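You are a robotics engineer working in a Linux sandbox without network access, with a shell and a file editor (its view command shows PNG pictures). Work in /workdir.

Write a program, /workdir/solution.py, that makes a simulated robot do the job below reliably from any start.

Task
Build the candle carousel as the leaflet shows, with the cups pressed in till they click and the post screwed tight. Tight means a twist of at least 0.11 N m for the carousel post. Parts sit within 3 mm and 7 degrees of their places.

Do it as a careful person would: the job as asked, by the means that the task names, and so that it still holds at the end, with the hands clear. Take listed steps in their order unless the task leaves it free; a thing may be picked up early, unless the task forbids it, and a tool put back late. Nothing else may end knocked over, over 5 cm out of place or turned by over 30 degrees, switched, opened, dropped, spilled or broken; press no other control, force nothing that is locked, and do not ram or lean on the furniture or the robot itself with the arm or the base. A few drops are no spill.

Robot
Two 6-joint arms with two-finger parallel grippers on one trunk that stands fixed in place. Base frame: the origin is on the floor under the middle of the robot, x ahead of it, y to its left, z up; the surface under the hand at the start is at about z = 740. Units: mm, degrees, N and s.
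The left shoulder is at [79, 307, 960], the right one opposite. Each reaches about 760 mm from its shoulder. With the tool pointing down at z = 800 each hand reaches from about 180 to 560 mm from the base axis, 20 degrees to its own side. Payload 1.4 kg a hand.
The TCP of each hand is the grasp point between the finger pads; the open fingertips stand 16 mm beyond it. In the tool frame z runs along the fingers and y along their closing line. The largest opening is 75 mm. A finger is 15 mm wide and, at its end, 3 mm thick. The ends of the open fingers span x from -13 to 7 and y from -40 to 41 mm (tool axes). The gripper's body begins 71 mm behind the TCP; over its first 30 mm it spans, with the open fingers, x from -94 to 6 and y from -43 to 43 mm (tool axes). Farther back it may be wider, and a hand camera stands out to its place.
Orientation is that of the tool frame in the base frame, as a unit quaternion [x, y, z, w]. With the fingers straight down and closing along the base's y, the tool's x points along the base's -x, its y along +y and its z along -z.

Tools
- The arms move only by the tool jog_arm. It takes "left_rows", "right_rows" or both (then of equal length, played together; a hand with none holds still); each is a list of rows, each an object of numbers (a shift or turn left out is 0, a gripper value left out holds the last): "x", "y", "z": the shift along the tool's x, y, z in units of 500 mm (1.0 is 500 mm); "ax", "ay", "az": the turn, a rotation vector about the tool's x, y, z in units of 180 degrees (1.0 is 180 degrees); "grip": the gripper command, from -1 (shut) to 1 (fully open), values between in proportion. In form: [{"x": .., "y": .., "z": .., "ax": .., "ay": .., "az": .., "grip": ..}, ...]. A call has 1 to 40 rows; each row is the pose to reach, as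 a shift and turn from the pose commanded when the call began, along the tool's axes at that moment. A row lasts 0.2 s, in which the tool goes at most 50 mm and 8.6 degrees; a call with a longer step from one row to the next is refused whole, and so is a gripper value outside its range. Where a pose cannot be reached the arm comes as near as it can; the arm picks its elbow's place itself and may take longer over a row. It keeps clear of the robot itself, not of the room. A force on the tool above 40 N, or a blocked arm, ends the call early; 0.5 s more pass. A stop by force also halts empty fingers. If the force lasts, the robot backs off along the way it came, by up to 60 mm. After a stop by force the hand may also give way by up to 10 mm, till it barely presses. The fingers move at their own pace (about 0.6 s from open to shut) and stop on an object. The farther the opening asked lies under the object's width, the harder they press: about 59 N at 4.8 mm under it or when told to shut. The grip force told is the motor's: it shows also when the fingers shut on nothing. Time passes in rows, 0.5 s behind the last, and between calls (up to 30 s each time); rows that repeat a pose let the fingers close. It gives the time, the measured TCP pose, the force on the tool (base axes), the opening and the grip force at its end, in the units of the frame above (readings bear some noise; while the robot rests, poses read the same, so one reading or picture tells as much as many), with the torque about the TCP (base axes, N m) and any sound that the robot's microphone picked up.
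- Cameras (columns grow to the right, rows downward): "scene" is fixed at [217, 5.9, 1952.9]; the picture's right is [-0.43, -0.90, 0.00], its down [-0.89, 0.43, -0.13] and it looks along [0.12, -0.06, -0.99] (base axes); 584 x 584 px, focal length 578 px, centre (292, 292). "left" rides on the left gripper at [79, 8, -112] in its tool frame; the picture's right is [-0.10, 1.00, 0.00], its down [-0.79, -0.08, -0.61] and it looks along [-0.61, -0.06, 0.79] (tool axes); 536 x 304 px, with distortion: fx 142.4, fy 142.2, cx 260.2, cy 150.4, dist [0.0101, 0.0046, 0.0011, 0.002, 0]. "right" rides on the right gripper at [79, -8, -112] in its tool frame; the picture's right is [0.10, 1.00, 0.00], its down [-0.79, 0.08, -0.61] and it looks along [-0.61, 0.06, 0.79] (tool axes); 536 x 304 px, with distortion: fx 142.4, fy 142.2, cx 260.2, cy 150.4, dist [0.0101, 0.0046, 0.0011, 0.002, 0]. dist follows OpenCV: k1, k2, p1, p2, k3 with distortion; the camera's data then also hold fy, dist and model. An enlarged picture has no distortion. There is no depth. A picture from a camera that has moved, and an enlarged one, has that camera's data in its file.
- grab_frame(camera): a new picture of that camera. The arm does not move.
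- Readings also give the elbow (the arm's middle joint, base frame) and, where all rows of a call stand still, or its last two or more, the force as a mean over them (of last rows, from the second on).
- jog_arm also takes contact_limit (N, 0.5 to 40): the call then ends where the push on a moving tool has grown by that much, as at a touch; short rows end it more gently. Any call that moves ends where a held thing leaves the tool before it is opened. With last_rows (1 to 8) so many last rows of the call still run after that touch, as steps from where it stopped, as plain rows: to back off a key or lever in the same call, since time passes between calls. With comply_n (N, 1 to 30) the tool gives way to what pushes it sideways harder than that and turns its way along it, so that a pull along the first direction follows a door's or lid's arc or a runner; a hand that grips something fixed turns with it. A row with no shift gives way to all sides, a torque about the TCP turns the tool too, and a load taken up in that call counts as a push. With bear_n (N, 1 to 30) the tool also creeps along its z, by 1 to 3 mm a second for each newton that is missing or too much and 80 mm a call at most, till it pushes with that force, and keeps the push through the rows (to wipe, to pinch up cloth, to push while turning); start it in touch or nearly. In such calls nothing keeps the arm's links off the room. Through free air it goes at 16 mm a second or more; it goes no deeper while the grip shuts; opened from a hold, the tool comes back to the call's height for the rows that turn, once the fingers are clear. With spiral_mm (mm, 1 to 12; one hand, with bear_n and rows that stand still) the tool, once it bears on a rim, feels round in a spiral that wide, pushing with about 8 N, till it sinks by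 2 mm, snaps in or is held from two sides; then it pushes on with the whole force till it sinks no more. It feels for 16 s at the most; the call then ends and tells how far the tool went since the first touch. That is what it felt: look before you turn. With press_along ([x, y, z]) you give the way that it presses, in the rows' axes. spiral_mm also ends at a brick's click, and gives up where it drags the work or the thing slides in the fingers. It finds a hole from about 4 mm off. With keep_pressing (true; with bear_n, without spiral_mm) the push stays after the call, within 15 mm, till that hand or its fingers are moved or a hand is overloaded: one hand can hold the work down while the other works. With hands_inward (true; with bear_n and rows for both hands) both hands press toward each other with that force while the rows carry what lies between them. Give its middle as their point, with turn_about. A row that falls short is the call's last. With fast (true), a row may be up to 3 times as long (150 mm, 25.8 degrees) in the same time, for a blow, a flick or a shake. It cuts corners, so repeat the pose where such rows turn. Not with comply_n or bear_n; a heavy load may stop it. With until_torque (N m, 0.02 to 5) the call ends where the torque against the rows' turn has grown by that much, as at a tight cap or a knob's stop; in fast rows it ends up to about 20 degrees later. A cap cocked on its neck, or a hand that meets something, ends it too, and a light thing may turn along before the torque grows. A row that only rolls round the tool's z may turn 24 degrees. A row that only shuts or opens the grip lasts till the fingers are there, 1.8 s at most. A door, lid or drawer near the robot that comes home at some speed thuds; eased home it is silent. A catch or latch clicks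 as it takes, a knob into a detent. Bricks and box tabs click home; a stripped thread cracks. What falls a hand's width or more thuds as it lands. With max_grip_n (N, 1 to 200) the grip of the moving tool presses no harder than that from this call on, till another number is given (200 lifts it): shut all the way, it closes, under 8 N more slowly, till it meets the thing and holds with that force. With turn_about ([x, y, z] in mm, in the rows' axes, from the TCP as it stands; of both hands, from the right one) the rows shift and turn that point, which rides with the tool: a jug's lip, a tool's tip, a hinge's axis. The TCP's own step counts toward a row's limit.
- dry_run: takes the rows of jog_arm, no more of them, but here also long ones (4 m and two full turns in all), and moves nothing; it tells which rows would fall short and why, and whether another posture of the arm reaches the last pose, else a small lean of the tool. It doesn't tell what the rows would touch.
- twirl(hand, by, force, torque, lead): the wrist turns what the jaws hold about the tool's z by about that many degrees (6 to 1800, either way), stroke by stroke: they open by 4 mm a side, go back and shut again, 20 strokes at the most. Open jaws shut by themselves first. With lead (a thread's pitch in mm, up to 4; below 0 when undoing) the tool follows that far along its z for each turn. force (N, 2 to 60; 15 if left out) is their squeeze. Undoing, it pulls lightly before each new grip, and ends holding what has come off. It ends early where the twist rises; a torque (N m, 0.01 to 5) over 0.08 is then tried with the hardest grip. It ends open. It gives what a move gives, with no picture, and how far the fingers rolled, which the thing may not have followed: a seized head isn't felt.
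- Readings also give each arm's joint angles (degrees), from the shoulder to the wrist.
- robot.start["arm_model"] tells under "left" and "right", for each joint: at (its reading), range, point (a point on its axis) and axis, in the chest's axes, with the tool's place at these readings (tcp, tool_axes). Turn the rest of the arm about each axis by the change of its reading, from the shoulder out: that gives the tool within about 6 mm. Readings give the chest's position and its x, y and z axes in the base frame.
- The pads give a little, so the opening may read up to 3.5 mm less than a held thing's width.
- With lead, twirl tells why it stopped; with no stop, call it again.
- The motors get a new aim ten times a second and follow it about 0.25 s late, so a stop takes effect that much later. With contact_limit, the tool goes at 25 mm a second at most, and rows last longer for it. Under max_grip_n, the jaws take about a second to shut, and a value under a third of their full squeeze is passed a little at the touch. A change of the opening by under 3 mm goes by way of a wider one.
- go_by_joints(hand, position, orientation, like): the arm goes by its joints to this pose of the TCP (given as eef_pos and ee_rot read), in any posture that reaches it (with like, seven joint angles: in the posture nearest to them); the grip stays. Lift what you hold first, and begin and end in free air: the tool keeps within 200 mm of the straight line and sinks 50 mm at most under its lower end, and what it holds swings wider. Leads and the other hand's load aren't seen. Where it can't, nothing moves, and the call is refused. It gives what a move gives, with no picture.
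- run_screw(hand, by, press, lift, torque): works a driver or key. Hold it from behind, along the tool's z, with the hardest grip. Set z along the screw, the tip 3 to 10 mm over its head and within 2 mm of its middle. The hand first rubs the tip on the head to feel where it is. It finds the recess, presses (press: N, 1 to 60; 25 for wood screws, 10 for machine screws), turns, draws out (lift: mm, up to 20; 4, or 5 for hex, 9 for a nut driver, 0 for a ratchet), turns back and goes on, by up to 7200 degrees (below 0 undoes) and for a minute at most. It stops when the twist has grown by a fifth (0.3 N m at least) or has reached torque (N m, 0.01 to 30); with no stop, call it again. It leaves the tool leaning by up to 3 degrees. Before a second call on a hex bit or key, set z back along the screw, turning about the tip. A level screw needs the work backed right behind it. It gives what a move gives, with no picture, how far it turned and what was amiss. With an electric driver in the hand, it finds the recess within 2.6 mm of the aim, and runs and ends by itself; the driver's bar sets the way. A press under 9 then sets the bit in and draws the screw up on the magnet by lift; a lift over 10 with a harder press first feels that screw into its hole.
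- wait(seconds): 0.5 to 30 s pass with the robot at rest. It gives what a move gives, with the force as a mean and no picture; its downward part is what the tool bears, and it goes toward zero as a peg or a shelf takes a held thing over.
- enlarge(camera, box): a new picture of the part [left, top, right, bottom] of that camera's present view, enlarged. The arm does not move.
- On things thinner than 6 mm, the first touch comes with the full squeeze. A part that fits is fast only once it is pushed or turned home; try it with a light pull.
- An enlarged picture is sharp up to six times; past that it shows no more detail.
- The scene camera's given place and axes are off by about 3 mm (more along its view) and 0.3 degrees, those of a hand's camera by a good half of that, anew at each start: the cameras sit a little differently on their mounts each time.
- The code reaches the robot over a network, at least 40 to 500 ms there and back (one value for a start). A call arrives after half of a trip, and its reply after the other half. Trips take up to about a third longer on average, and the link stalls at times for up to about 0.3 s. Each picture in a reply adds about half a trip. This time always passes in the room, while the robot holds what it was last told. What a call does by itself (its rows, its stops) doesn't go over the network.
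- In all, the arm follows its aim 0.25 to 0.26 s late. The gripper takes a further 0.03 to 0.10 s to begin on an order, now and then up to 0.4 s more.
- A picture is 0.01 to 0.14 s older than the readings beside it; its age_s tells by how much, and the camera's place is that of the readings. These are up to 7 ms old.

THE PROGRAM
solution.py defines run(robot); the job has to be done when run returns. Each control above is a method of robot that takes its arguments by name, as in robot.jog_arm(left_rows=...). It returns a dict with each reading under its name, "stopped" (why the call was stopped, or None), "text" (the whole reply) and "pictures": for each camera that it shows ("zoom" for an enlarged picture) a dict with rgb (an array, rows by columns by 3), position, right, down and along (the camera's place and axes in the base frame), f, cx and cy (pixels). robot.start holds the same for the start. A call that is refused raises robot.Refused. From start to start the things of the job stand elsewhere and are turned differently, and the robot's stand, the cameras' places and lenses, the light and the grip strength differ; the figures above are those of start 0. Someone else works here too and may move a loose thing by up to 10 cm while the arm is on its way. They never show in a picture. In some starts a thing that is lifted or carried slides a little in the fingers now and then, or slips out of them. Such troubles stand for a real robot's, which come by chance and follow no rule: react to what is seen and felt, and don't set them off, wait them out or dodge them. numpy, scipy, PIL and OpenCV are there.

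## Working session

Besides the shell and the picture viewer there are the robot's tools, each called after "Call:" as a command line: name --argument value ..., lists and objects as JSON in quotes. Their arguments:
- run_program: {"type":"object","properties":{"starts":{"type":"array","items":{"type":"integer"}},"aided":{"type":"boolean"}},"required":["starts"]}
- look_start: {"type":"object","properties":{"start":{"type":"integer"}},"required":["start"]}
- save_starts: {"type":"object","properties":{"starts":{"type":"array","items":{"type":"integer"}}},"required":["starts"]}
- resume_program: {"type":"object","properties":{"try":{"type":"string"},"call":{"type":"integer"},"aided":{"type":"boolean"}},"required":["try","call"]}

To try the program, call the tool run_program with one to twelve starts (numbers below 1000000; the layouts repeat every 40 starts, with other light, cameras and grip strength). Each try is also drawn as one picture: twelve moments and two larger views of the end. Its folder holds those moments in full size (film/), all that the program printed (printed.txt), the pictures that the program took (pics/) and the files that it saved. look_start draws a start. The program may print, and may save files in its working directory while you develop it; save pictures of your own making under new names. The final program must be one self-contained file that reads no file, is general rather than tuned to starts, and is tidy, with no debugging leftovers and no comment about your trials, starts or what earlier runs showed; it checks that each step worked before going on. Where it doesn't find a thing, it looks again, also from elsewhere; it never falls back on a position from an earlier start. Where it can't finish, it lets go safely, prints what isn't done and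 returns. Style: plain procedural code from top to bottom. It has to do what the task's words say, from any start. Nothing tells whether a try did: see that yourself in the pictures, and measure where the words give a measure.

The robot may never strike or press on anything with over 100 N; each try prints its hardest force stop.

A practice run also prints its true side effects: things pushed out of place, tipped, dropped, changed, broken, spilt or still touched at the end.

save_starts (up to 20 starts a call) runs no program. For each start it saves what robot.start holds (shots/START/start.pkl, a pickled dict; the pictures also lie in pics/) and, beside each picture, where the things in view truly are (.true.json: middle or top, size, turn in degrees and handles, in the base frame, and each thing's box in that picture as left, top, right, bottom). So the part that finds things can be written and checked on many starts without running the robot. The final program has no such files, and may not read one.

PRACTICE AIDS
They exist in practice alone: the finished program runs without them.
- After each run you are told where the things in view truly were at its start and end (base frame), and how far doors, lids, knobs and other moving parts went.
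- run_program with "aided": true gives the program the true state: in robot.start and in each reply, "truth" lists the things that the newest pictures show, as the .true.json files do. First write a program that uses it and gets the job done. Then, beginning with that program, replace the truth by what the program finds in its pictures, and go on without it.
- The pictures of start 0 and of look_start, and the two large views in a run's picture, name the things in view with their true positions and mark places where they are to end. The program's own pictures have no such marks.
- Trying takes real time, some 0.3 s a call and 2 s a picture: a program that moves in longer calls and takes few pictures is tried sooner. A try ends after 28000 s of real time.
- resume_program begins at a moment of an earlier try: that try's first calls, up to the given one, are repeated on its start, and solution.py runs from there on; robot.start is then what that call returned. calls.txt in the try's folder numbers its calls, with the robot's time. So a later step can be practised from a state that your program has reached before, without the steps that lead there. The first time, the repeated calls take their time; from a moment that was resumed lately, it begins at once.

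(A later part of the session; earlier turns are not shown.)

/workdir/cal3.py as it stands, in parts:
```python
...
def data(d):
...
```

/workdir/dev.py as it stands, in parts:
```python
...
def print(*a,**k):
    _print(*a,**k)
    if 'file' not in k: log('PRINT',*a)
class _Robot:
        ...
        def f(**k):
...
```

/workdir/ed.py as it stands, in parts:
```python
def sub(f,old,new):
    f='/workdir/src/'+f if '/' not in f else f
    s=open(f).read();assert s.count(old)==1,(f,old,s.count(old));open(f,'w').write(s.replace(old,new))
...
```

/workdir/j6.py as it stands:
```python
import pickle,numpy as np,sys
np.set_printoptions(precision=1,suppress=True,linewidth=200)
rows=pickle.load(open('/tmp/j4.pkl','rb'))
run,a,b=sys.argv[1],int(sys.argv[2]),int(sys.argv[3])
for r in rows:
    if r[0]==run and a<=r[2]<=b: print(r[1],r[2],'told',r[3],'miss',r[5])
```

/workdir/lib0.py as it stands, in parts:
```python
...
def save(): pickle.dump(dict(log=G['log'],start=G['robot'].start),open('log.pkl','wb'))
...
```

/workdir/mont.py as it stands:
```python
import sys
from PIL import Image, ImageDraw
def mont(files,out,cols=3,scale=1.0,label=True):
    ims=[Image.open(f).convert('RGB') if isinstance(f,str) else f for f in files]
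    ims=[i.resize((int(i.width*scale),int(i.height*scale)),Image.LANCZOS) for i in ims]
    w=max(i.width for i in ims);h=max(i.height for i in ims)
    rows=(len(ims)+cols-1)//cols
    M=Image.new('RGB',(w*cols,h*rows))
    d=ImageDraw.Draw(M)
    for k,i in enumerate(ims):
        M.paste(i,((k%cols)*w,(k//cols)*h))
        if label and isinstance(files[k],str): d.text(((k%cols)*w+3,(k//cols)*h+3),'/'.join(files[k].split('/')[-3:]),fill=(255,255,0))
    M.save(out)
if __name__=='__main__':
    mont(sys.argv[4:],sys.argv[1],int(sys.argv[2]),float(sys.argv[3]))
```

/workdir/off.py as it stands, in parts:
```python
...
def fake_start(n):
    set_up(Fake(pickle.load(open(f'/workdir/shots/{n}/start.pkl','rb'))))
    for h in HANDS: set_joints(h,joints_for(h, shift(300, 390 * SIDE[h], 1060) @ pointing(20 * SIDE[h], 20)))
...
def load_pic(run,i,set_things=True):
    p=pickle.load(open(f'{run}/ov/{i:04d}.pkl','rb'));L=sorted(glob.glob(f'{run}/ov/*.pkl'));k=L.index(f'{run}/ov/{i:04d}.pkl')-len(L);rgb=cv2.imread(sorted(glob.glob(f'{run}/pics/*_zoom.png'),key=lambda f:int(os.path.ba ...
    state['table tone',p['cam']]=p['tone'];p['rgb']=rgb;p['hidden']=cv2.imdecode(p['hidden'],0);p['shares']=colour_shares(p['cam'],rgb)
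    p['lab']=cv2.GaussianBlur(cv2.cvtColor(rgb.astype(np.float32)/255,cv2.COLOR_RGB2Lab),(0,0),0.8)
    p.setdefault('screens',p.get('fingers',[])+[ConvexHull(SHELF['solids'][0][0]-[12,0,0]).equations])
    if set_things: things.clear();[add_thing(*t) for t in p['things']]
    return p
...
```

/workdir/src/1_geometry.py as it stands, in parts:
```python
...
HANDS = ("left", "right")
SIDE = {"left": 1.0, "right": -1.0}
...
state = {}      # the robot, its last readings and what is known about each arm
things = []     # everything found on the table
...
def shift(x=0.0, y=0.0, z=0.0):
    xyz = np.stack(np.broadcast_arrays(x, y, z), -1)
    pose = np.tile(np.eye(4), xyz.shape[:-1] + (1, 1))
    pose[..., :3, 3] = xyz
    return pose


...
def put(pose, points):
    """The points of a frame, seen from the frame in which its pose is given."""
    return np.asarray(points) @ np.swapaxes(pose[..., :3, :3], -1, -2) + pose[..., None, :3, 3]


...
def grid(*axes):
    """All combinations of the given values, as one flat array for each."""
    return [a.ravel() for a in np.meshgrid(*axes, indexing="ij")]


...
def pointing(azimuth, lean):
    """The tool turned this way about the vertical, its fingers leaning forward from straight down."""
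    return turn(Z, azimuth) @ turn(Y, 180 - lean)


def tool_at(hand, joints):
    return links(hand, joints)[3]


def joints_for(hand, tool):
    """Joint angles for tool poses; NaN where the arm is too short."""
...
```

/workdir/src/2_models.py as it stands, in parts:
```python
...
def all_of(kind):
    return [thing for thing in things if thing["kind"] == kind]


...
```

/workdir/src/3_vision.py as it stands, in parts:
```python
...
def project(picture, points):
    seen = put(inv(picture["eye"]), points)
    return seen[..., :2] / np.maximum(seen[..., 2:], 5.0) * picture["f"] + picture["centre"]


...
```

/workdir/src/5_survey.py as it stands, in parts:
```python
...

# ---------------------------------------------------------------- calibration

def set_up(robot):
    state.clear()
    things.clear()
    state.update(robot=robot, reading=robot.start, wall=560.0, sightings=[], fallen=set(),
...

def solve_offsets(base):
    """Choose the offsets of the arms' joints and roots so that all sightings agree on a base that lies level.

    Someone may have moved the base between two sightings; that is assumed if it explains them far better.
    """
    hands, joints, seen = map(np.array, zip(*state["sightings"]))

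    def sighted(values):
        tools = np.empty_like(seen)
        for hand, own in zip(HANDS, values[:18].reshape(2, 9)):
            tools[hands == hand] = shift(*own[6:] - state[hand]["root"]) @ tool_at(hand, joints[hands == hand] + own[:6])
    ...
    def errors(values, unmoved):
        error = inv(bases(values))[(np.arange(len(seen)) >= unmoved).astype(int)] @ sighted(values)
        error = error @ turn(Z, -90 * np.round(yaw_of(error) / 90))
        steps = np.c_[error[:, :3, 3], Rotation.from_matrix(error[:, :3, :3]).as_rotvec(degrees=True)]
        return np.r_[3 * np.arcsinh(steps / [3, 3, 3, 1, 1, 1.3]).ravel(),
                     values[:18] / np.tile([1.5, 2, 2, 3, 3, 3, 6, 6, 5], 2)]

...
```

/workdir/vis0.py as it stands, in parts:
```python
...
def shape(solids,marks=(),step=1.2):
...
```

```bash
cd /workdir; cat > cal6.py <<'EOF'
exec(open('off.py').read())
np.set_printoptions(precision=1,suppress=True,linewidth=220,formatter=dict(float=lambda x:'%5.1f'%x))
fake_start(0)
D=pickle.load(open('/tmp/cal.pkl','rb'))
def steps(E): return np.c_[E[:,:3,3],Rotation.from_matrix(E[:,:3,:3]).as_rotvec(degrees=True)]
tot=0;out=[]
for d,h,q,seen,B in D:
    cp=min(glob.glob('runs/'+d+'/cp*.pkl'),key=lambda f:int(f.split('cp')[-1][:-4]))
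    start=pickle.load(open(cp,'rb'))[2];q0=np.delete(start[h+'_joint angles'],2)
    res=lambda v:steps(inv(B)@shift(*v[6:])@tool_at(h,q+v[:6])@seen)
    r=least_squares(lambda v:np.r_[3*np.arcsinh(res(v)/[3,3,3,1,1,1]).ravel(),v[:6]/[1,1,1,10,10,10],v[6:]/50],np.zeros(9));tot+=r.cost
    R=res(r.x);c=(tool_at(h,q0)-tool_at(h,q0+r.x[:6]))[:3,3];out.append((d,h,q0,r.x))
    print(d[-2:],h[0],r.x[:6],'root',r.x[6:],'start-cancel',c,'diff',r.x[6:]-c,'res',norm(R[:,:3],axis=1))
print(tot);pickle.dump(out,open('/tmp/cal6.pkl','wb'))
EOF
python cal6.py
```

```text
42 l [  0.1   0.2  -0.3  -0.0   0.3   0.1] root [ -4.1   1.1  -2.0] start-cancel [ -1.5   0.2  -0.1] diff [ -2.7   1.0  -1.9] res [  1.3   0.4   0.6   1.3   0.9   1.8   1.0]
42 r [ -0.8   0.3  -0.3  -1.9   0.6   0.2] root [-14.1   4.9  -0.6] start-cancel [-11.5  -0.2   1.8] diff [ -2.6   5.1  -2.4] res [  0.4   1.0   0.9   1.8   1.2   1.0   1.3]
44 l [ -0.4   0.2   0.6   3.1  -0.4   0.8] root [ 13.1   3.0  -3.1] start-cancel [ 15.2   3.4  -0.2] diff [ -2.1  -0.4  -2.8] res [  1.1   1.3   0.7   2.8   0.8   0.7   1.2]
44 r [ -0.8  -0.0  -0.3  -0.4  -0.9   0.9] root [ -5.4   1.3  -3.2] start-cancel [ -2.3   0.8  -1.0] diff [ -3.1   0.5  -2.2] res [  1.6   1.3   1.6   1.3   2.9   1.3   1.7]
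45 l [  0.5   0.2   0.1  -3.9   0.8  -0.1] root [-15.9   4.7   0.5] start-cancel [-14.5  -8.6   2.7] diff [ -1.4  13.3  -2.3] res [  0.3   1.9   2.5   1.0   2.4   1.4   2.5]
45 r [ -0.4   0.1   0.0  -0.9   1.7   2.0] root [ -9.9   4.0  -1.2] start-cancel [ -6.5   3.0   1.6] diff [ -3.4   1.1  -2.8] res [  0.8   1.1   2.7   1.7   4.0   0.7   1.5]
46 l [ -1.5   0.4   0.3   0.6  -2.7  -3.0] root [ -2.0   1.1  -1.0] start-cancel [  2.9   0.2   3.2] diff [ -4.9   1.0  -4.2] res [  1.1   2.6   1.2   3.0   0.7   0.5   2.4]
46 r [  0.3  -0.3  -0.1  -0.0   1.4   2.5] root [ -1.4  -0.3  -3.6] start-cancel [ -0.9   0.8  -1.3] diff [ -0.6  -1.1  -2.2] res [  0.9   3.4   2.0   1.8   1.6   2.2   2.8]
48 l [ -0.4  -0.2   0.2   0.0   0.6   5.2] root [ -2.8   1.0  -3.0] start-cancel [ -0.3  -0.2   0.1] diff [ -2.5   1.2  -3.1] res [  0.3   1.7   4.3   2.9   3.0   1.9   0.8]
48 r [ -0.2   0.0  -1.1   4.7   1.6  -1.4] root [ 10.2   4.3 -10.3] start-cancel [ 15.2  -1.8  -8.6] diff [ -5.1   6.1  -1.8] res [  0.9   2.6   1.9   1.8   0.9   3.0   2.9]
49 l [  0.4   0.2   0.5  -0.2   1.4   0.4] root [  0.3   2.5  -1.0] start-cancel [  2.1  -1.0   2.1] diff [ -1.8   3.6  -3.1] res [  0.9   1.3   1.9   1.8   2.6   1.3   2.0]
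49 r [  0.2  -0.2  -0.1  -0.4   1.5   2.6] root [ -4.8  -0.7  -3.4] start-cancel [ -3.3   0.0  -0.3] diff [ -1.5  -0.7  -3.1] res [  0.9   1.5   1.0   1.4   3.6   0.9   1.6]
50 l [ -1.3   0.2   0.5   0.7  -1.7  -3.0] root [ -1.1  -1.9  -1.1] start-cancel [  4.8  -0.3   3.2] diff [ -5.9  -1.5  -4.3] res [  1.0   2.2   0.9   2.0   1.5   2.3   1.8]
50 r [ -1.1   0.4  -0.7  -4.2  -1.8   3.7] root [-23.5  -2.3  -0.6] start-cancel [-20.4  -8.9   1.8] diff [ -3.1   6.6  -2.4] res [  0.9   0.5   1.3   0.8   2.0   3.6   0.8]
52 l [ -0.0  -0.2  -1.0  -0.6  -1.2  -1.9] root [ -5.3   4.9  -8.4] start-cancel [ -7.6  -3.0  -4.1] diff [  2.3   7.9  -4.3] res [  0.4   1.3   1.6   2.0   2.0   1.6   2.6]
52 r [ -0.6   0.2  -0.9  -0.2  -0.2   2.0] root [ -7.5  -1.0  -5.3] start-cancel [ -5.5  -1.5  -2.2] diff [ -2.0   0.4  -3.1] res [  1.0   1.7   4.7   0.8   2.1   2.0   1.0]
55 l [ -0.0   0.0   0.3   1.4   0.9  -2.4] root [  3.3  -1.6  -4.5] start-cancel [  2.7  -9.2   1.0] diff [  0.6   7.7  -5.6] res [  0.7   0.4   1.0   2.0   2.4   1.4   1.4]
55 r [ -0.8   0.1   0.2  -1.0  -0.7   1.7] root [ -6.6  -0.3  -0.0] start-cancel [ -4.0  -0.5   1.9] diff [ -2.6   0.2  -1.9] res [  1.6   1.3   1.2   1.7   3.9   0.9   2.3]
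56 l [ -0.1  -0.1  -0.4   1.9   0.8  -0.2] root [  4.2   1.1  -7.3] start-cancel [  6.6  -0.4  -3.6] diff [ -2.4   1.5  -3.7] res [  1.2   1.4   2.9   2.5   2.6   3.6   3.6]
56 r [  1.1   0.2  -2.0  -0.4   3.6  -1.3] root [ -9.2   3.2  -7.3] start-cancel [-11.2   1.9  -5.5] diff [  1.9   1.3  -1.8] res [  0.5   1.9   1.2   1.1   1.4   0.8   1.3]
20 l [  0.3   0.2  -0.2   1.9   2.3   0.2] root [  3.7  -1.1  -4.1] start-cancel [  3.4  -7.8  -0.2] diff [  0.2   6.7  -3.9] res [  0.8   1.3   0.6   1.6   0.8   0.8   0.8]
20 r [ -0.5   0.2  -1.3  -1.7  -1.3   1.4] root [-14.2  -2.2  -3.8] start-cancel [-10.6  -8.0  -3.6] diff [ -3.6   5.8  -0.2] res [  1.4   1.8   1.4   1.4   2.3   1.0   1.2]
21 l [ -0.2  -0.1  -0.6   1.9   0.6  -2.7] root [  4.0  -1.4  -6.4] start-cancel [  5.1  -5.1  -3.9] diff [ -1.1   3.7  -2.5] res [  0.9   1.7   2.5   1.4   2.6   1.7   0.8]
21 r [ -0.4  -0.1   0.6   3.4  -1.2   0.3] root [ 15.4  -3.9  -5.7] start-cancel [ 12.7  10.1  -1.5] diff [  2.7 -14.0  -4.2] res [  0.3   0.9   1.9   0.9   3.2   2.2   1.6]
22 l [ -0.3   0.1   0.1  -1.6   0.6  -0.9] root [ -8.7  -2.2  -0.5] start-cancel [ -2.9  -7.0   1.3] diff [ -5.8   4.8  -1.8] res [  0.2   1.3   2.0   0.6   1.3   0.7   0.9]
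22 r [ -0.2   0.5  -0.1  -4.4  -0.7  -3.5] root [-20.0  -0.0   2.3] start-cancel [-15.3  -8.7   5.0] diff [ -4.7   8.7  -2.7] res [  0.7   0.6   2.3   0.4   0.7   1.2   1.7]
23 l [ -0.3   0.4  -0.4  -3.3  -1.0   3.0] root [-16.7   6.6   0.3] start-cancel [-15.2  -1.9   2.3] diff [ -1.5   8.5  -2.0] res [  0.4   1.5   1.4   1.3   2.8   1.3   1.0]
23 r [ -0.5   0.1   0.4   2.5   1.0  -0.8] root [  8.3   7.4  -1.9] start-cancel [ 10.9   7.1  -0.2] diff [ -2.6   0.3  -1.8] res [  0.9   1.8   1.1   1.4   1.9   1.8   1.3]
24 l [  0.2  -0.3   0.3  -2.5   2.1   0.1] root [-10.3  -2.6  -2.2] start-cancel [-10.3  -2.5   2.0] diff [ -0.0  -0.0  -4.2] res [  2.1   1.6   2.3   1.3   2.1   2.6   3.2]
24 r [ -0.1  -0.0   0.2  -0.1   1.9   0.4] root [ -2.9   3.0  -2.1] start-cancel [ -3.8   4.4   1.5] diff [  0.9  -1.5  -3.6] res [  1.0   2.5   3.0   2.1   2.5   2.0   1.5]
25 l [ -0.8   0.5   0.1  -1.6  -0.1  -2.2] root [-10.1  -0.2  -1.8] start-cancel [ -7.9  -1.2   3.9] diff [ -2.1   1.1  -5.7] res [  1.7   1.3   1.5   1.9   3.4   1.6   1.7]
25 r [ -0.9  -0.1  -0.5   7.1  -1.5   0.1] root [ 26.4  -3.8  -9.5] start-cancel [ 24.7  12.1  -8.7] diff [  1.8 -15.8  -0.8] res [  1.8   2.3   2.1   2.7  18.7   2.2   1.2]
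26 l [ -0.7   0.3  -1.6   0.2  -0.6  -1.4] root [ -8.7  -1.1  -9.4] start-cancel [ -5.3  -5.0  -4.8] diff [ -3.4   3.9  -4.6] res [  0.2   2.3   3.1   0.4   1.2   1.1   0.8]
26 r [  0.1  -0.3   0.0   1.6   1.6  -4.1] root [  6.8   3.9  -5.6] start-cancel [  5.6   8.9  -2.0] diff [  1.3  -5.0  -3.6] res [  0.8   1.5   1.1   2.5   2.0   3.6   1.4]
27 l [ -0.8  -0.0   0.1   2.6  -0.1  -1.5] root [  5.2  -1.0  -5.4] start-cancel [ 11.4   3.0  -1.4] diff [ -6.2  -4.0  -4.0] res [  0.9   1.9   0.9   1.6   2.3   2.7   1.1]
27 r [ -0.0   0.4  -1.8   7.5   1.9  -1.7] root [ 21.8   5.0 -12.9] start-cancel [ 22.4  -6.0 -12.5] diff [ -0.7  11.1  -0.4] res [  1.3   1.3   1.1   0.8  42.5   2.1   2.1]
28 l [ -0.4   0.2  -0.4  -4.5  -0.5   2.7] root [-24.8   3.2   2.0] start-cancel [-17.3  -9.4   1.7] diff [ -7.6  12.5   0.4] res [  1.3   1.1   1.6   1.0   2.2   0.6   1.6]
28 r [ -0.4  -0.0   0.4  -2.0  -0.2  -1.1] root [ -8.3   0.5   0.5] start-cancel [ -6.1  -2.6   2.4] diff [ -2.2   3.1  -1.9] res [  1.8   0.5   2.3   2.1   1.9   1.3   1.0]
29 l [ -0.6   0.3  -0.1  -1.0   0.4   0.8] root [-10.8  -0.4  -2.0] start-cancel [ -2.6  -5.0   1.3] diff [ -8.2   4.5  -3.3] res [  0.8   1.3   2.1   1.8   4.6   1.9   0.4]
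29 r [ -0.1  -0.1   0.1  -1.6  -0.2  -1.5] root [ -5.3  -1.3  -1.9] start-cancel [ -6.2  -0.2   1.1] diff [  0.9  -1.1  -3.0] res [  1.4   0.6   0.9   1.9   2.5   1.9   2.4]
862.3956328460877
```

```bash
cd /workdir; grep "^\[58\] rec" runs/042_start27/dev.txt; grep "^\[5[0-4]\] rec.*base" runs/042_start25/dev.txt; python j6.py 042_start25 40 56; ls runs/042_start27/ov/0058* runs/042_start25/ov/0052*; python mont.py /tmp/m.png 2 1.5 runs/042_start27/ov/0058*.png runs/042_start25/ov/0052*.png
cat > cal7.py <<'EOF'
exec(open('off.py').read())
np.set_printoptions(precision=2,suppress=True,linewidth=220)
fake_start(0)
O=pickle.load(open('/tmp/cal6.pkl','rb'))
# mirror the right arm onto the left
Xs=np.array([v[:6] for d,h,q0,v in O]);Ys=np.array([v[6:]*[1,SIDE[h],1] for d,h,q0,v in O])
print('offset mean',Xs.mean(0),'sd',Xs.std(0))
A=np.c_[Xs,np.ones(len(Xs))];C,*_=np.linalg.lstsq(A,Ys,rcond=None);print(C.T);print('res sd',(Ys-A@C).std(0))
def cancel(h,q0,d): return (tool_at(h,q0)-tool_at(h,q0+d))[:3,3]
def res(p):
    q0=np.r_[p[:4],90,0]
    return np.array([(v[6:]-cancel(h,q0,v[:6]))*[1,SIDE[h],1]-p[4:7] for d,h,_,v in O]).ravel()
r=least_squares(res,[0,20,90,70,0,0,0]);print(r.x,res(r.x).reshape(-1,3).std(0),tool_at('left',np.r_[r.x[:4],90,0]))
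def res2(p):
    q0=np.r_[p[:4],90,0]
    return np.array([(v[6:]-cancel(h,q0,v[:6]*[0,0,0,1,1,1]))*[1,SIDE[h],1]-p[4:7] for d,h,_,v in O]).ravel()
r=least_squares(res2,[0,20,90,70,0,0,0]);print(r.x,res2(r.x).reshape(-1,3).std(0))
EOF
python cal7.py
```

```text
[58] recognise base pic 58 [384. -56. 756.] q 0.87 (array([354.8, -86.5, 731.4]), array([63.,  5.,  1.])) t179
[52] recognise base pic 52 [ 309. -169.  756.] q 0.88 (array([ 292.8, -178.3,  744.4]), array([135.,  -1.,   3.])) t187
[54] recognise base pic 54 [ 294. -179.  756.] q 0.87 (array([ 307.8, -170.3,  757.6]), array([45.,  0., -0.])) t193
left 41 told [-20.9  -8.8  93.2  76.7  90.4   2.9] miss [-0.  -0.3  0.2 -0.3 -0.3 -0.1]
right 42 told [12.8  8.  95.2 80.1 91.3  1.5] miss [-0.  -0.2  0.6  0.1 -0.2  0.3]
right 45 told [ 8.4 23.7 70.6 77.  91.6  1.1] miss [ 0.   0.  -0.9  0.   0.2 -0.3]
right 48 told [ 6.8 44.2 38.3 76.7 91.8  0.9] miss [ 0.1 -0.1 -0.1 -2.2 -0.   0.1]
right 51 told [ 34.4 -16.7 146.3  11.7  92.8   1.9] miss [ 0.8 -3.  -2.4  7.4 -0.1  2.1]
right 53 told [  16.2    6.3  123.3   53.4   60.9 -108.1] miss [ 0.1  0.9  0.7 -0.7  0.3 -0.7]
right 55 told [33.1 47.2 66.4 81.8 91.1  1.3] miss [ 0.1 -0.4  0.5 -1.6 -0.2  0. ]
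runs/042_start25/ov/0052.pkl
runs/042_start25/ov/0052_56_base.png
runs/042_start27/ov/0058.pkl
runs/042_start27/ov/0058_60_base.png
offset mean [-0.32  0.1  -0.23  0.07  0.26 -0.1 ] sd [0.5  0.22 0.64 2.7  1.33 2.06]
[[ 4.59 -2.18  3.59  4.15 -1.28 -0.13 -0.72]
 [ 6.66  1.4   0.53  0.14 -3.14  0.56  2.82]
 [ 0.03  4.4   3.2  -0.76  0.05  0.17 -3.07]]
res sd [0.99 1.19 0.89]
[-0.27 21.61 66.76 91.55 -2.68  2.45 -2.8 ] [1.86 1.33 1.12] [[  -1.     -0.      0.    376.76]
 [  -0.      1.      0.    301.51]
 [  -0.      0.     -1.   1032.03]
 [   0.      0.      0.      1.  ]]
[  -0.87  260.6  -429.39  351.51   -3.48    0.68   -3.04] [2.88 3.21 2.16]
```

View /tmp/m.png

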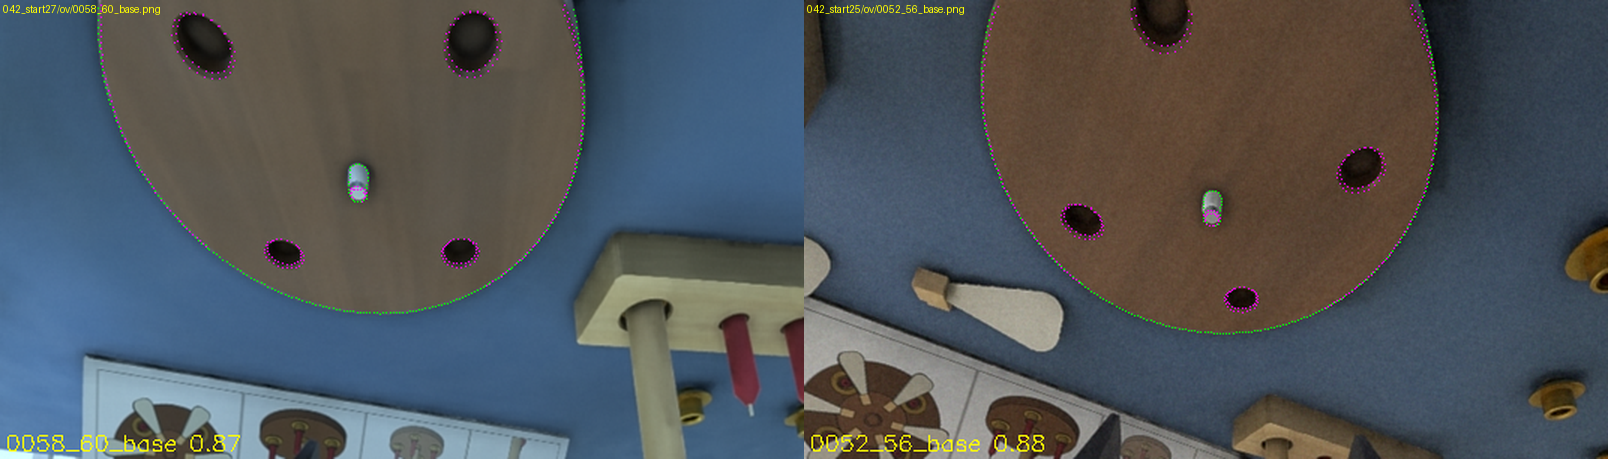

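```bash
cd /workdir; cat > cal8.py <<'EOF'
exec(open('off.py').read())
np.set_printoptions(precision=1,suppress=True,linewidth=220,formatter=dict(float=lambda x:'%5.1f'%x))
fake_start(0)
print([(j['at'],j['range']) for j in state['robot'].start['arm_model']['right']['joints']] if 'joints' in state['robot'].start['arm_model']['right'] else state['robot'].start['arm_model']['right'])
O={(d,h):v for d,h,q0,v in pickle.load(open('/tmp/cal6.pkl','rb'))}
rows=pickle.load(open('/tmp/j4.pkl','rb'))
out=[]
for d,h,call,told,_,miss in rows:
    if (d,h) in O and told[3]>60:
        v=O[d,h];T=lambda q:joints_for(h,shift(*v[6:])@tool_at(h,q+v[:6]))
        out.append((np.nan_to_num(T(told)[3],nan=200),d,h,call,told,miss,T(told),T(told+miss)))
out.sort(key=lambda r:-r[0])
for r in out[:60]: print(r[1][-2:],r[2][0],'%4d'%r[3],'told',r[4][1:4],'miss',r[5][1:4],'true goal',r[6][1:4],'true reached',r[7][1:4])
EOF
python cal8.py
```

```text
{'at': [-0.21, 15.69, 0.0, 90.56, 73.46, 89.67, -0.62], 'range': [[-148.0, 173.0], [-88.0, 118.0], [0.0, 0.0], [2.0, 175.0], [-88.0, 88.0], [2.0, 178.0], [-118.0, 118.0]], 'point': [[60.0, -300.0, -40.9], [80.0, -300.0, 0.0], [80.0, -300.0, 0.0], [151.4, -300.3, 254.2], [403.4, -301.2, 243.2], [443.3, -301.4, 169.4], [403.9, -301.1, 133.9]], 'axis': [[0.0, 0.0, 1.0], [0.0037, 1.0, 0.0], [0.0, 0.0, 0.0], [0.0037, 1.0, 0.0], [0.0037, 1.0, 0.0], [-1.0, 0.0037, -0.0051], [0.0051, 0.0057, -1.0]], 'slides': [False, False, False, False, False, False, False], 'tcp': [360.6, -300.6, 2.7], 'tool_axes': [[-1.0, -0.0072, -0.0051], [-0.0072, 1.0, 0.0057], [0.0051, 0.0057, -1.0]]}
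48 r  886 told [ 66.1  34.9  75.0] miss [  0.2  -0.0  -0.1] true goal [  nan   nan   nan] true reached [  nan   nan   nan]
25 r   48 told [ 44.2  38.3  76.7] miss [ -0.1  -0.1  -2.2] true goal [  nan   nan   nan] true reached [  nan   nan   nan]
25 r  701 told [ 65.0  39.0  73.4] miss [ -1.8   1.6  -1.9] true goal [  nan   nan   nan] true reached [  nan   nan   nan]
25 r  796 told [ 63.5  39.7  76.3] miss [ -0.2   0.9  -3.8] true goal [  nan   nan   nan] true reached [  nan   nan   nan]
25 r  802 told [ 62.9  42.0  72.5] miss [ -0.0   0.0  -0.7] true goal [  nan   nan   nan] true reached [  nan   nan   nan]
27 r   54 told [ 45.9  34.6  79.2] miss [  0.4  -0.9  -4.7] true goal [  nan   nan   nan] true reached [  nan   nan   nan]
27 r  585 told [ 61.7  42.6  72.2] miss [  1.0  -1.5   0.9] true goal [  nan   nan   nan] true reached [  nan   nan   nan]
27 r  847 told [ 68.0  38.7  82.5] miss [ -1.1   1.9  -8.4] true goal [  nan   nan   nan] true reached [  nan   nan   nan]
27 r  908 told [ 66.6  36.2  74.9] miss [  0.5  -1.6   0.5] true goal [  nan   nan   nan] true reached [  nan   nan   nan]
48 r  822 told [ 66.6  36.4  83.0] miss [ -1.2   2.2  -1.9] true goal [ 76.2  18.5  94.9] true reached [ 73.0  24.8  90.9]
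25 r  979 told [ 54.1  75.7  83.6] miss [ -0.5   0.4  -3.1] true goal [ 59.7  66.5  93.7] true reached [ 59.1  67.1  90.6]
23 r   91 told [ 60.1  37.0  83.9] miss [ -1.7   2.3  -1.6] true goal [ 67.8  23.0  93.2] true reached [ 64.8  28.0  90.2]
23 r  436 told [ 59.7  37.7  83.6] miss [ -0.1   0.5  -0.3] true goal [ 67.6  23.2  93.1] true reached [ 67.2  24.5  92.4]
48 r   71 told [ 65.5  37.7  82.8] miss [ -0.8   0.4  -1.7] true goal [ 73.5  23.0  93.1] true reached [ 72.4  24.2  90.9]
27 r   89 told [ 54.5  48.8  80.1] miss [ -0.8   2.3  -1.8] true goal [ 64.0  32.5  93.0] true reached [ 62.5  36.2  90.5]
27 r  872 told [ 47.9  41.6  79.3] miss [  0.5   0.3  -1.4] true goal [ 59.1  22.6  92.9] true reached [ 59.5  22.9  91.4]
27 r  902 told [ 38.7  56.4  82.7] miss [  1.1  -1.5  -2.8] true goal [ 46.2  45.5  92.3] true reached [ 47.5  43.4  89.9]
25 r   55 told [ 47.2  66.4  81.8] miss [ -0.4   0.5  -1.6] true goal [ 53.6  56.4  92.0] true reached [ 53.1  57.1  90.3]
25 r  928 told [ 38.3  74.1  79.5] miss [ -0.3   1.3  -1.7] true goal [ 45.2  64.2  91.8] true reached [ 44.8  65.6  90.0]
27 r  899 told [ 29.5  83.1  83.2] miss [  0.2   0.1  -1.0] true goal [ 35.6  75.3  91.1] true reached [ 35.8  75.4  90.1]
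27 r  849 told [ 33.5  64.5  82.3] miss [ 24.2 -22.2  -6.0] true goal [ 40.2  55.4  90.9] true reached [  nan   nan   nan]
44 l   38 told [ 45.3  36.0  80.9] miss [  0.1   0.7  -0.3] true goal [ 54.0  21.2  90.8] true reached [ 53.6  23.0  89.9]
25 r   10 told [ 24.7  64.3  83.1] miss [ -0.1  -0.1  -1.1] true goal [ 29.9  58.1  90.7] true reached [ 29.9  58.0  89.6]
25 r   17 told [ 11.1  87.4  83.8] miss [ -0.2   0.0  -0.8] true goal [ 16.8  81.8  90.6] true reached [ 16.7  81.8  89.9]
25 r  912 told [ 37.1  75.1  78.5] miss [ -0.6   1.0  -1.1] true goal [ 43.9  65.4  90.6] true reached [ 43.2  66.7  89.4]
48 r   55 told [ 53.3  43.0  83.8] miss [  0.0  -0.3  -1.2] true goal [ 58.1  35.4  90.4] true reached [ 58.1  35.0  89.2]
27 r   10 told [ 25.1  63.7  83.2] miss [ -1.3   2.0  -0.9] true goal [ 30.5  57.3  90.2] true reached [ 29.1  59.6  89.2]
27 r   15 told [ 30.6  63.6  82.9] miss [  0.5   0.1  -0.3] true goal [ 35.5  57.8  89.5] true reached [ 36.0  57.7  89.3]
21 r  467 told [ 59.6  37.3  83.1] miss [ -0.6   0.1   0.3] true goal [ 63.8  30.6  89.3] true reached [ 63.2  31.0  89.5]
27 r   17 told [ 25.5  62.6  83.3] miss [ -1.0   1.7  -0.6] true goal [ 29.7  58.2  89.2] true reached [ 28.7  59.9  88.6]
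23 r   53 told [ 70.4  34.9  80.5] miss [  0.4  -1.1   0.1] true goal [ 77.1  22.5  88.8] true reached [ 78.5  19.4  89.9]
27 r   27 told [ 28.0  56.0  81.5] miss [ -0.6   0.5  -0.6] true goal [ 33.3  49.5  88.8] true reached [ 32.7  50.2  88.1]
48 r 1223 told [ 60.4  43.2  81.1] miss [ -0.5   0.7  -0.5] true goal [ 66.0  33.6  88.8] true reached [ 65.4  34.6  88.1]
23 r   17 told [ 35.2  46.3  83.9] miss [ -0.1   0.3  -0.2] true goal [ 39.4  40.3  88.8] true reached [ 39.2  40.7  88.5]
25 r  641 told [ 50.8  84.7  77.7] miss [  0.4  -1.2  -0.0] true goal [ 57.0  74.2  88.6] true reached [ 57.5  72.9  88.6]
48 r   51 told [ 63.9  36.8  78.2] miss [ -0.4   0.5   0.1] true goal [ 72.1  21.9  88.5] true reached [ 71.3  23.3  88.1]
25 r  639 told [ 22.8  85.5  81.1] miss [ -0.4   0.6  -0.2] true goal [ 28.2  79.3  88.5] true reached [ 27.7  80.0  88.3]
44 l   95 told [ 35.3  60.6  83.4] miss [ -0.7   0.9  -0.6] true goal [ 39.0  56.1  88.2] true reached [ 38.3  57.0  87.5]
44 l   26 told [ 21.1  63.6  83.6] miss [  0.0  -0.4   0.2] true goal [ 24.5  60.2  88.1] true reached [ 24.5  59.8  88.3]
48 r  787 told [ 66.0  36.9  77.3] miss [ -0.7   1.2  -0.5] true goal [ 74.3  21.7  87.8] true reached [ 72.7  24.6  86.4]
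25 r 1099 told [ 31.4  47.1  81.0] miss [ -0.2  -0.2   0.0] true goal [ 34.4  44.0  87.6] true reached [ 34.2  43.8  87.7]
21 r   13 told [ 37.5  45.0  83.5] miss [  0.5  -2.2   1.2] true goal [ 40.3  42.0  87.6] true reached [ 40.8  39.6  88.9]
21 r   15 told [ 31.3  59.4  82.6] miss [  0.4   0.9  -0.2] true goal [ 34.8  55.5  87.5] true reached [ 35.2  56.3  87.3]
25 r  922 told [ 37.8  77.7  75.3] miss [ -0.0  -0.3   0.4] true goal [ 44.6  68.1  87.5] true reached [ 44.5  67.8  87.9]
21 r  693 told [ 63.1  42.3  76.8] miss [ -0.9   1.0  -0.5] true goal [ 71.9  26.6  87.5] true reached [ 70.5  28.7  86.4]
25 r  920 told [ 37.8  77.9  75.2] miss [ -0.0   0.5  -0.4] true goal [ 44.5  68.3  87.4] true reached [ 44.5  68.9  87.0]
25 r  918 told [ 37.8  77.9  75.2] miss [  0.2  -0.3   0.0] true goal [ 44.5  68.3  87.3] true reached [ 44.7  68.0  87.4]
25 r  915 told [ 37.8  77.9  75.1] miss [ -0.3   0.4  -0.0] true goal [ 44.5  68.3  87.3] true reached [ 44.2  68.8  87.2]
27 l  862 told [ 54.4  36.3  83.7] miss [ -0.2  -1.0   0.1] true goal [ 56.7  33.3  87.1] true reached [ 56.5  32.2  87.2]
21 r   65 told [ 67.5  34.4  76.9] miss [  0.9  -0.7  -0.1] true goal [ 75.6  19.8  87.0] true reached [ 77.8  16.5  88.2]
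25 r    2 told [ -1.4  88.4  81.9] miss [  0.2  -0.6   0.3] true goal [  2.9  85.7  87.0] true reached [  3.0  85.2  87.3]
21 r   10 told [ 25.1  63.7  83.2] miss [ -0.8   0.8  -0.6] true goal [ 27.7  61.5  86.6] true reached [ 26.9  62.4  86.0]
48 r   10 told [ 25.2  63.6  83.3] miss [ -0.7   1.1  -1.0] true goal [ 27.5  61.5  86.6] true reached [ 26.8  62.7  85.6]
23 r   10 told [ 24.7  64.2  83.1] miss [  0.2  -0.9   0.2] true goal [ 27.7  60.8  86.5] true reached [ 27.9  59.8  86.8]
44 l    6 told [ 24.8  64.4  82.9] miss [ -0.2   0.0  -0.1] true goal [ 27.4  62.0  86.4] true reached [ 27.2  62.0  86.3]
23 r   48 told [ 45.6  37.1  80.3] miss [  0.3  -0.5  -0.0] true goal [ 50.6  29.0  86.4] true reached [ 51.0  28.2  86.6]
44 l   32 told [  8.4  94.2  83.5] miss [  0.3  -0.0   0.2] true goal [ 11.3  92.2  86.4] true reached [ 11.6  92.2  86.6]
27 r  662 told [ 19.0  67.3  80.1] miss [ -0.5   0.5  -0.3] true goal [ 23.2  63.1  86.3] true reached [ 22.8  63.7  85.9]
27 r   48 told [  8.3  94.7  80.7] miss [  0.2  -0.2  -0.0] true goal [ 13.5  89.9  86.3] true reached [ 13.8  89.7  86.3]
25 r   42 told [  8.0  95.2  80.1] miss [ -0.2   0.6   0.1] true goal [ 13.5  90.2  86.1] true reached [ 13.3  90.8  86.3]
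```

```bash
cd /workdir; cat ed.py; cp -r src old/src_042c; cat > cal9.py <<'EOF'
src=open('cal3.py').read().split("if __name__")[0];exec(src)
def log(*a): pass
O={(d,h):v for d,h,q0,v in pickle.load(open('/tmp/cal6.pkl','rb'))}
def sample_postures(h):
    x,y,az,lean=grid([280,400,520],SIDE[h]*np.array([-100,100,300,450]),[-40,0,40],[0,30])
    q=joints_for(h,shift(x,y,780)@pointing(az-20*SIDE[h],lean));return q[np.all(np.isfinite(q),1)&(q[:,3]<85)&(q[:,2]>35)]
def evaluate(show=False):
    E=[];B=[];G=[]
    for d in sorted(glob.glob('runs/04[02]_start*')):
        S,est,cal,b=data(d);Q={h:sample_postures(h) for h in HANDS}
        allS=[s for s in state['sightings']]
        if d[-2:] in('25','27'): allS=allS[:8]+allS[9:]
        for h in HANDS: state[h].update(offsets=np.zeros(6),root=np.zeros(3))
        base=things[0]
        for n in (3,7,len(allS)):
            state['sightings']=allS[:n];solve_offsets(base)
        e=[]
        for h in HANDS:
            mine=tool_at(h,Q[h]+state[h]['offsets'])[:,:3,3];v=O[d[5:],h]
            true=tool_at(h,Q[h]+v[:6])[:,:3,3]-state[h]['root']+v[6:]
            e.append(norm(mine-true,axis=1).max())
        E+=e;B.append(norm(base['pose'][:2,3]-b['centre'][:2]))
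        if show: print(d[5:],'base err',base['pose'][:2,3]-b['centre'][:2],'max tool err',np.array(e),*[np.r_[state[h]['offsets'],state[h]['root']] for h in HANDS])
    print('base err mean %.1f max %.1f | tool err mean %.1f max %.1f'%(np.mean(B),max(B),np.mean(E),max(E)))
evaluate(len(sys.argv)>1)
EOF
python cal9.py
cat > /tmp/p.py <<'EOF'
exec(open('/workdir/ed.py').read())
sub('5_survey.py','''def solve_offsets(base):
    """Choose the offsets of the arms' joints and roots so that all sightings agree on a base that lies level.
''','''def oddness(hand, offsets, root):
    """How unlikely an arm's errors are: mainly the wrist is off, and straight ahead the TCP is read nearly right."""
    ahead = np.array([0, 20, 70, 90, 90, 0])
    error = root + (tool_at(hand, ahead + offsets) - tool_at(hand, ahead))[:3, 3]
    return np.r_[offsets / [0.7, 0.4, 0.8, 3.5, 2.5, 3], (error - SAG) / 2.5]


def solve_offsets(base):
    """Choose the offsets of the arms' joints and roots so that all sightings agree on a base that lies level.
''')
sub('5_survey.py','''                     values[:18] / np.tile([1.5, 2, 2, 3, 3, 3, 6, 6, 5], 2)]''','''                     oddness("left", values[:6], values[6:9]), oddness("right", values[9:15], values[15:18])]''')
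sub('5_survey.py','''# ---------------------------------------------------------------- calibration
''','''# ---------------------------------------------------------------- calibration

SAG = np.array([-2.0, 0, -3])       # how far the arm hangs off its readings under its own weight

''')
EOF
python /tmp/p.py; python cal9.py 1
```

```text
def sub(f,old,new):
    f='/workdir/src/'+f if '/' not in f else f
    s=open(f).read();assert s.count(old)==1,(f,old,s.count(old));open(f,'w').write(s.replace(old,new))
def between(f,a,b,new):
    f='/workdir/src/'+f if '/' not in f else f
    s=open(f).read();assert s.count(a)==1,(f,a,s.count(a));i=s.index(a);j=s.index(b,i+1) if b else len(s);open(f,'w').write(s[:i]+new+s[j:])
base err mean 10.4 max 19.8 | tool err mean 13.9 max 30.6
040_start42 base err [2.1 0.6] max tool err [2.6 4.3] [-0.2  0.1 -0.3 -0.   0.3  0.1 -3.5 -0.7 -2.1] [ -0.5   0.2  -0.2  -1.9   0.6   0.2 -10.6   3.3  -1. ]
040_start44 base err [ 0.2 -1.6] max tool err [2.3 2.2] [-0.5  0.1  0.6  3.1 -0.4  0.8 12.5  0.6 -3.2] [-0.6 -0.  -0.3 -0.4 -0.9  0.9 -4.5 -1.3 -3. ]
040_start45 base err [ 1.3 -0.1] max tool err [4.8 5.4] [ -0.1   0.1   0.1  -3.9   0.8  -0.2 -18.   -0.5   0. ] [ 0.1  0.1  0.  -0.9  1.7  1.9 -6.1  0.3 -1.3]
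040_start46 base err [-0.3 -1.6] max tool err [6.2 3.9] [-0.9  0.3  0.3  0.6 -2.7 -3.   2.   2.6 -1.5] [-0.2 -0.2 -0.1 -0.   1.4  2.6 -3.1  1.3 -3.3]
040_start48 base err [2.7 1. ] max tool err [3.  3.4] [-0.5 -0.1  0.2  0.   0.6  5.1 -0.8  1.  -3. ] [-0.1  0.  -0.8  4.4  1.7 -1.4 13.3  4.7 -8.9]
040_start49 base err [ 0.2 -0.8] max tool err [2.6 1.5] [ 0.2  0.1  0.5 -0.1  1.4  0.4 -1.  -0.  -1.3] [ 0.4 -0.1 -0.1 -0.4  1.5  2.5 -4.  -2.3 -3.2]
040_start50 base err [ 1.6 -1.5] max tool err [4.3 2.5] [-1.1  0.2  0.5  0.7 -1.7 -3.   2.3 -1.7 -1.3] [ -1.2   0.3  -0.6  -4.2  -1.8   3.8 -22.2  -2.5  -1.1]
040_start52 base err [-0.5 -0.2] max tool err [3.6 2.6] [-0.4 -0.2 -0.9 -0.7 -1.2 -1.9 -7.3  2.6 -7.7] [-0.3  0.1 -0.7 -0.4 -0.2  1.9 -5.9 -3.1 -4.9]
040_start55 base err [ 1.2 -0.9] max tool err [1.7 2.3] [-0.1  0.   0.3  1.4  0.9 -2.4  4.2 -3.  -4.3] [-0.7  0.1  0.2 -1.  -0.7  1.7 -4.8 -1.8 -0.3]
040_start56 base err [-0.2 -0.9] max tool err [2.7 3.9] [ 0.2 -0.1 -0.3  1.8  0.9 -0.2  5.3  1.3 -7. ] [  0.7   0.2  -1.6  -0.7   3.6  -1.3 -11.    4.3  -6.3]
042_start20 base err [ 1.2 -1.7] max tool err [2.4 2.4] [ 0.2  0.2 -0.1  1.8  2.3  0.3  4.3 -3.6 -4.2] [ -0.4   0.1  -1.1  -1.8  -1.3   1.4 -12.7  -4.4  -3.5]
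042_start21 base err [-0.6 -0.5] max tool err [1.1 1.1] [-0.1 -0.1 -0.5  1.8  0.6 -2.7  3.8 -1.8 -5.9] [-0.4 -0.1  0.5  3.4 -1.1  0.3 14.6 -3.9 -5.7]
042_start22 base err [-0.3 -0.1] max tool err [0.5 1.6] [-0.2  0.1  0.1 -1.5  0.6 -0.9 -8.5 -1.8 -0.8] [ -0.3   0.4   0.   -4.4  -0.7  -3.5 -20.7   1.    1.4]
042_start23 base err [ 0.8 -1.8] max tool err [2.9 3. ] [ -0.5   0.3  -0.4  -3.3  -1.    3.  -17.2   3.4  -0.2] [-0.3  0.1  0.4  2.5  1.  -0.8  9.5  4.3 -2.1]
042_start24 base err [ 0.  -0.3] max tool err [1.4 1.9] [  0.   -0.2   0.3  -2.5   2.2   0.1 -11.2  -3.6  -2. ] [ 0.1 -0.   0.2 -0.1  1.9  0.5 -1.7  2.  -2.1]
042_start25 base err [-1.4 -0.8] max tool err [2.9 3.6] [-0.5  0.4  0.1 -1.6 -0.1 -2.2 -9.  -0.1 -2. ] [-0.7 -0.1  0.1  6.7 -1.5  0.4 26.4 -5.  -7.6]
042_start26 base err [-0.6  0.9] max tool err [3.3 3.3] [-0.3  0.2 -1.3 -0.1 -0.6 -1.3 -6.5  1.6 -8.5] [-0.3 -0.2  0.   1.6  1.6 -4.1  4.8  6.4 -5.4]
042_start27 base err [ 1.9 -1.3] max tool err [5.7 3.4] [-0.4 -0.   0.1  2.7 -0.1 -1.5  9.6 -0.3 -5.4] [ -0.3   0.2  -1.    7.    1.8  -1.6  23.3   5.  -10.8]
042_start28 base err [ 1.  -0.5] max tool err [2.8 1.6] [ -0.2   0.1  -0.4  -4.5  -0.5   2.7 -22.7   4.1   1.5] [-0.6 -0.   0.4 -1.9 -0.2 -1.1 -8.3  1.7  0.2]
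042_start29 base err [-0.8 -0.4] max tool err [5.3 4. ] [-0.1  0.2 -0.1 -1.   0.4  0.8 -7.4  1.9 -2.1] [-0.5 -0.1  0.1 -1.6 -0.2 -1.5 -7.7  0.9 -2.1]
base err mean 1.4 max 2.9 | tool err mean 3.0 max 6.2
```

```bash
cd /workdir; ls runs/042_start27/ov | grep "^0855\|^0860\|^0867\|^0873" ; python - <<'EOF'
import json
t=json.load(open('shots/27/pics/000_scene.true.json'));t=t if isinstance(t,list) else t['things']
for x in t: print(x['name'],x.get('centre'),x.get('size'),x.get('yaw'))
EOF
sed -n 560,600p runs/042_start27/dev.txt | cut -c1-200
```

```text
0855.pkl
0855_362_vane.png
0855_366_vane.png
0860.pkl
0860_351_vane.png
0860_359_vane.png
0860_363_vane.png
0867.pkl
0867_361_vane.png
0873.pkl
0873_365_vane.png
0873_367_vane.png
0873_368_vane.png
0873_369_vane.png
carousel base [396.0, -48.0, 756.0] [180.0, 180.0, 33.0] 20.0
small red candle [382.0, 294.0, 788.0] [13.0, 13.0, 81.0] -76.0
small red candle [392.0, 255.0, 788.0] [13.0, 13.0, 81.0] -76.0
small red candle [402.0, 216.0, 788.0] [13.0, 13.0, 81.0] -76.0
small red candle [411.0, 178.0, 788.0] [13.0, 13.0, 81.0] -76.0
rotor hub [326.0, -258.0, 762.0] [88.0, 88.0, 44.0] 93.0
rotor vane [453.0, -225.0, 770.0] [80.0, 32.0, 35.0] 0.0
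rotor vane [543.0, -271.0, 750.0] [80.0, 32.0, 35.0] 35.0
rotor vane [265.0, -426.0, 750.0] [80.0, 32.0, 35.0] 153.0
rotor vane [343.0, -480.0, 750.0] [80.0, 32.0, 35.0] 153.0
rotor vane [483.0, -439.0, 750.0] [80.0, 32.0, 35.0] -135.0
rotor vane [393.0, -565.0, 750.0] [80.0, 32.0, 35.0] 155.0
candle cup [346.0, 412.0, 754.0] [36.0, 36.0, 28.0] 167.0
candle cup [230.0, 220.0, 754.0] [36.0, 36.0, 28.0] -46.0
candle cup [504.0, 384.0, 754.0] [36.0, 36.0, 28.0] 47.0
candle cup [519.0, 258.0, 754.0] [36.0, 36.0, 28.0] 120.0
[874] recognise vane pic 873 [ 634. -149.  755.] q 0.70 (array([665.1, -92. , 747.1]), array([-147.,   11.,   12.])) t2155
[874] recognise vane pic 855 [150. 561. 755.] q 0.40 (array([169. , 579.3, 748. ]), array([163.,  -6., -78.])) t2156
[874] recognise vane pic 873 [633.  69. 755.] q 0.35 (array([598.2,  19.9, 754.3]), array([-78., -11.,  88.])) t2156
[874] recognise vane pic 873 [ 635. -118.  755.] q 0.72 (array([674.2, -56.6, 749.1]), array([-107.,    7.,  146.])) t2158
[874] recognise vane pic 873 [679. 279. 755.] q 0.58 (array([622. , 175.1, 759.8]), array([-85., -21., -35.])) t2158
[877] recognise vane pic 877 [648. 190. 750.] q 0.32 (array([663.8, 164.8, 748. ]), array([161.,  11., 143.])) t2178
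[879] recognise vane pic 879 [648. 190. 750.] q 0.51 (array([688.5, 166.1, 742.9]), array([134.,  17.,  13.])) t2183
[879] TROUBLE a vane was not found 
[880] CHECKPOINT vane t 1670 real 2186
[882] recognise vane pic 882 [648. 190. 750.] q 0.39 (array([652.2, 164.7, 746.5]), array([-179.,   -5.,  -78.])) t2191
[884] recognise vane pic 884 [648. 190. 750.] q 0.34 (array([655.6, 201.5, 771.8]), array([-169.,    1.,    1.])) t2196
[886] recognise vane pic 886 [648. 190. 750.] q 0.00  t2199
[888] recognise vane pic 888 [648. 190. 750.] q 0.00  t2202
[907] recognise vane pic 903 [ 592. -760.  755.] q 0.17 (array([ 563.7, -775.2,  753.1]), array([ 97.,  10., 145.])) t2226
[907] recognise vane pic 900 [ 365. -697.  755.] q 0.19 (array([ 397. , -670.4,  766.5]), array([  4., -15., -36.])) t2229
[907] recognise vane pic 896 [624. -30. 755.] q 0.36 (array([666.5, -47.7, 768.2]), array([-28., -27., -41.])) t2232
[907] recognise vane pic 906 [ 679. -200.  755.] q 0.41 (array([ 647.2, -211.9,  761.8]), array([158.,  12., -63.])) t2234
[907] recognise vane pic 893 [594.  -1. 755.] q 0.56 (array([607. , -19.5, 748.2]), array([ 62.,  -1., -76.])) t2236
[907] recognise vane pic 897 [1017.  238.  755.] q 0.30 (array([954. , 273.6, 755.3]), array([-52.,  13., -69.])) t2236
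[907] recognise vane pic 896 [889. 247. 755.] q 0.22 (array([976.5, 199.3, 748.3]), array([111.,  -4., -77.])) t2237
[907] recognise vane pic 897 [618. 189. 755.] q 0.40 (array([679.1, 199.8, 748. ]), array([-167.,   10.,   13.])) t2238
[907] recognise vane pic 894 [1016.  237.  755.] q 0.26 (array([936.3, 275.1, 759. ]), array([-90.,  16., -69.])) t2239
[907] recognise vane pic 904 [ 599. -110.  755.] q 0.69 (array([ 594.4, -140.8,  768.2]), array([ 87., -21., -37.])) t2241
[907] recognise vane pic 900 [ 354. -568.  755.] q 0.86 (array([ 367.9, -574.6,  746. ]), array([155.,  -4., -75.])) t2241
[907] recognise vane pic 904 [330.  80. 755.] q 0.41 (array([304.4,  33.7, 770.9]), array([68., -1., -0.])) t2243
[907] recognise vane pic 894 [599. 150. 755.] q 0.61 (array([635.7, 109. , 748.9]), array([ 78.,  -9., -78.])) t2244
[907] recognise vane pic 896 [ 742. -619.  755.] q 0.85 (array([ 745.8, -643.5,  749.5]), array([ -7., -11., -77.])) t2245
[907] recognise vane pic 904 [288.  74. 755.] q 0.65 (array([298.1,  51.4, 766.6]), array([-44., -20., -31.])) t2247
[907] recognise vane pic 907 [622. -48. 755.] q 0.34 (array([649.1, -57.3, 765.2]), array([ 38.,  17., -70.])) t2248
[907] recognise vane pic 903 [ 615. -217.  755.] q 0.75 (array([ 660.7, -217.5,  749.4]), array([162.,   6., 141.])) t2249
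[907] recognise vane pic 901 [178.  64. 755.] q 0.27 (array([142.4,  64. , 756.3]), array([-10.,   8., -71.])) t2251
[907] recognise vane pic 907 [ 419. -276.  755.] q 0.71 (array([ 405.2, -272.7,  756.9]), array([-104.,   12.,  -70.])) t2254
[907] recognise vane pic 906 [ 830. -472.  755.] q 0.75 (array([ 846.3, -486.7,  751. ]), array([ 68.,  -2., -80.])) t2255
[907] recognise vane pic 903 [ 603. -139.  755.] q 0.51 (array([ 610.9, -155.9,  749.5]), array([ 73.,  -4., -77.])) t2256
[907] recognise vane pic 904 [429. 254. 755.] q 0.65 (array([404.6, 249.4, 751. ]), array([33., -8., 85.])) t2259
[907] recognise vane pic 904 [ 607. -218.  755.] q 0.79 (array([ 606. , -214.8,  765.8]), array([165., -22., -39.])) t2260
[907] recognise vane pic 903 [ 379. -585.  755.] q 0.81 (array([ 367.4, -577.9,  749.9]), array([154.,  -4., -74.])) t2261
[907] recognise vane pic 907 [ 632. -162.  755.] q 0.50 (array([ 681.8, -168.2,  750.8]), array([ 26.,   7., 151.])) t2262
[907] recognise vane pic 896 [852. 324. 755.] q 0.47 (array([883.9, 316.4, 748.5]), array([-172.,   10.,  141.])) t2263
[907] recognise vane pic 890 [216.  10. 755.] q 0.32 (array([244.5, -26.9, 751. ]), array([164.,  -2., -78.])) t2266
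[907] recognise vane pic 901 [396.  55. 755.] q 0.35 (array([409.7,  11.2, 771.1]), array([129.,  -0.,  -0.])) t2268
```

```bash
cd /workdir; cat > lf.py <<'EOF'
exec(open('off.py').read())
fake_start(27)
ims=[]
for i,name in ((855,'0855_362_vane'),(867,'0867_361_vane'),(873,'0873_365_vane'),(903,None)):
    p=load_pic('runs/042_start27',i)
    L=all_of('leaflet')[0];im=cv2.imread(f'runs/042_start27/ov/{name}.png')[...,::-1].copy() if name else p['rgb'].copy()
    P=put(L['pose'],[(0,y,0) for y in np.linspace(-215,215,60)]+[(x,s*215,x*265/150) for x in np.linspace(0,150,30) for s in(-1,1)])
    for u,v in project(p,P):
        if 0<u<im.shape[1] and 0<v<im.shape[0]: cv2.circle(im,(int(u),int(v)),1,(255,0,0),-1)
    Image.fromarray(im).save(f'/tmp/l{i}.png');ims.append(f'/tmp/l{i}.png')
os.system('python mont.py /tmp/m.png 2 1.5 '+' '.join(ims))
EOF
python lf.py
```

```text
(no output)
```

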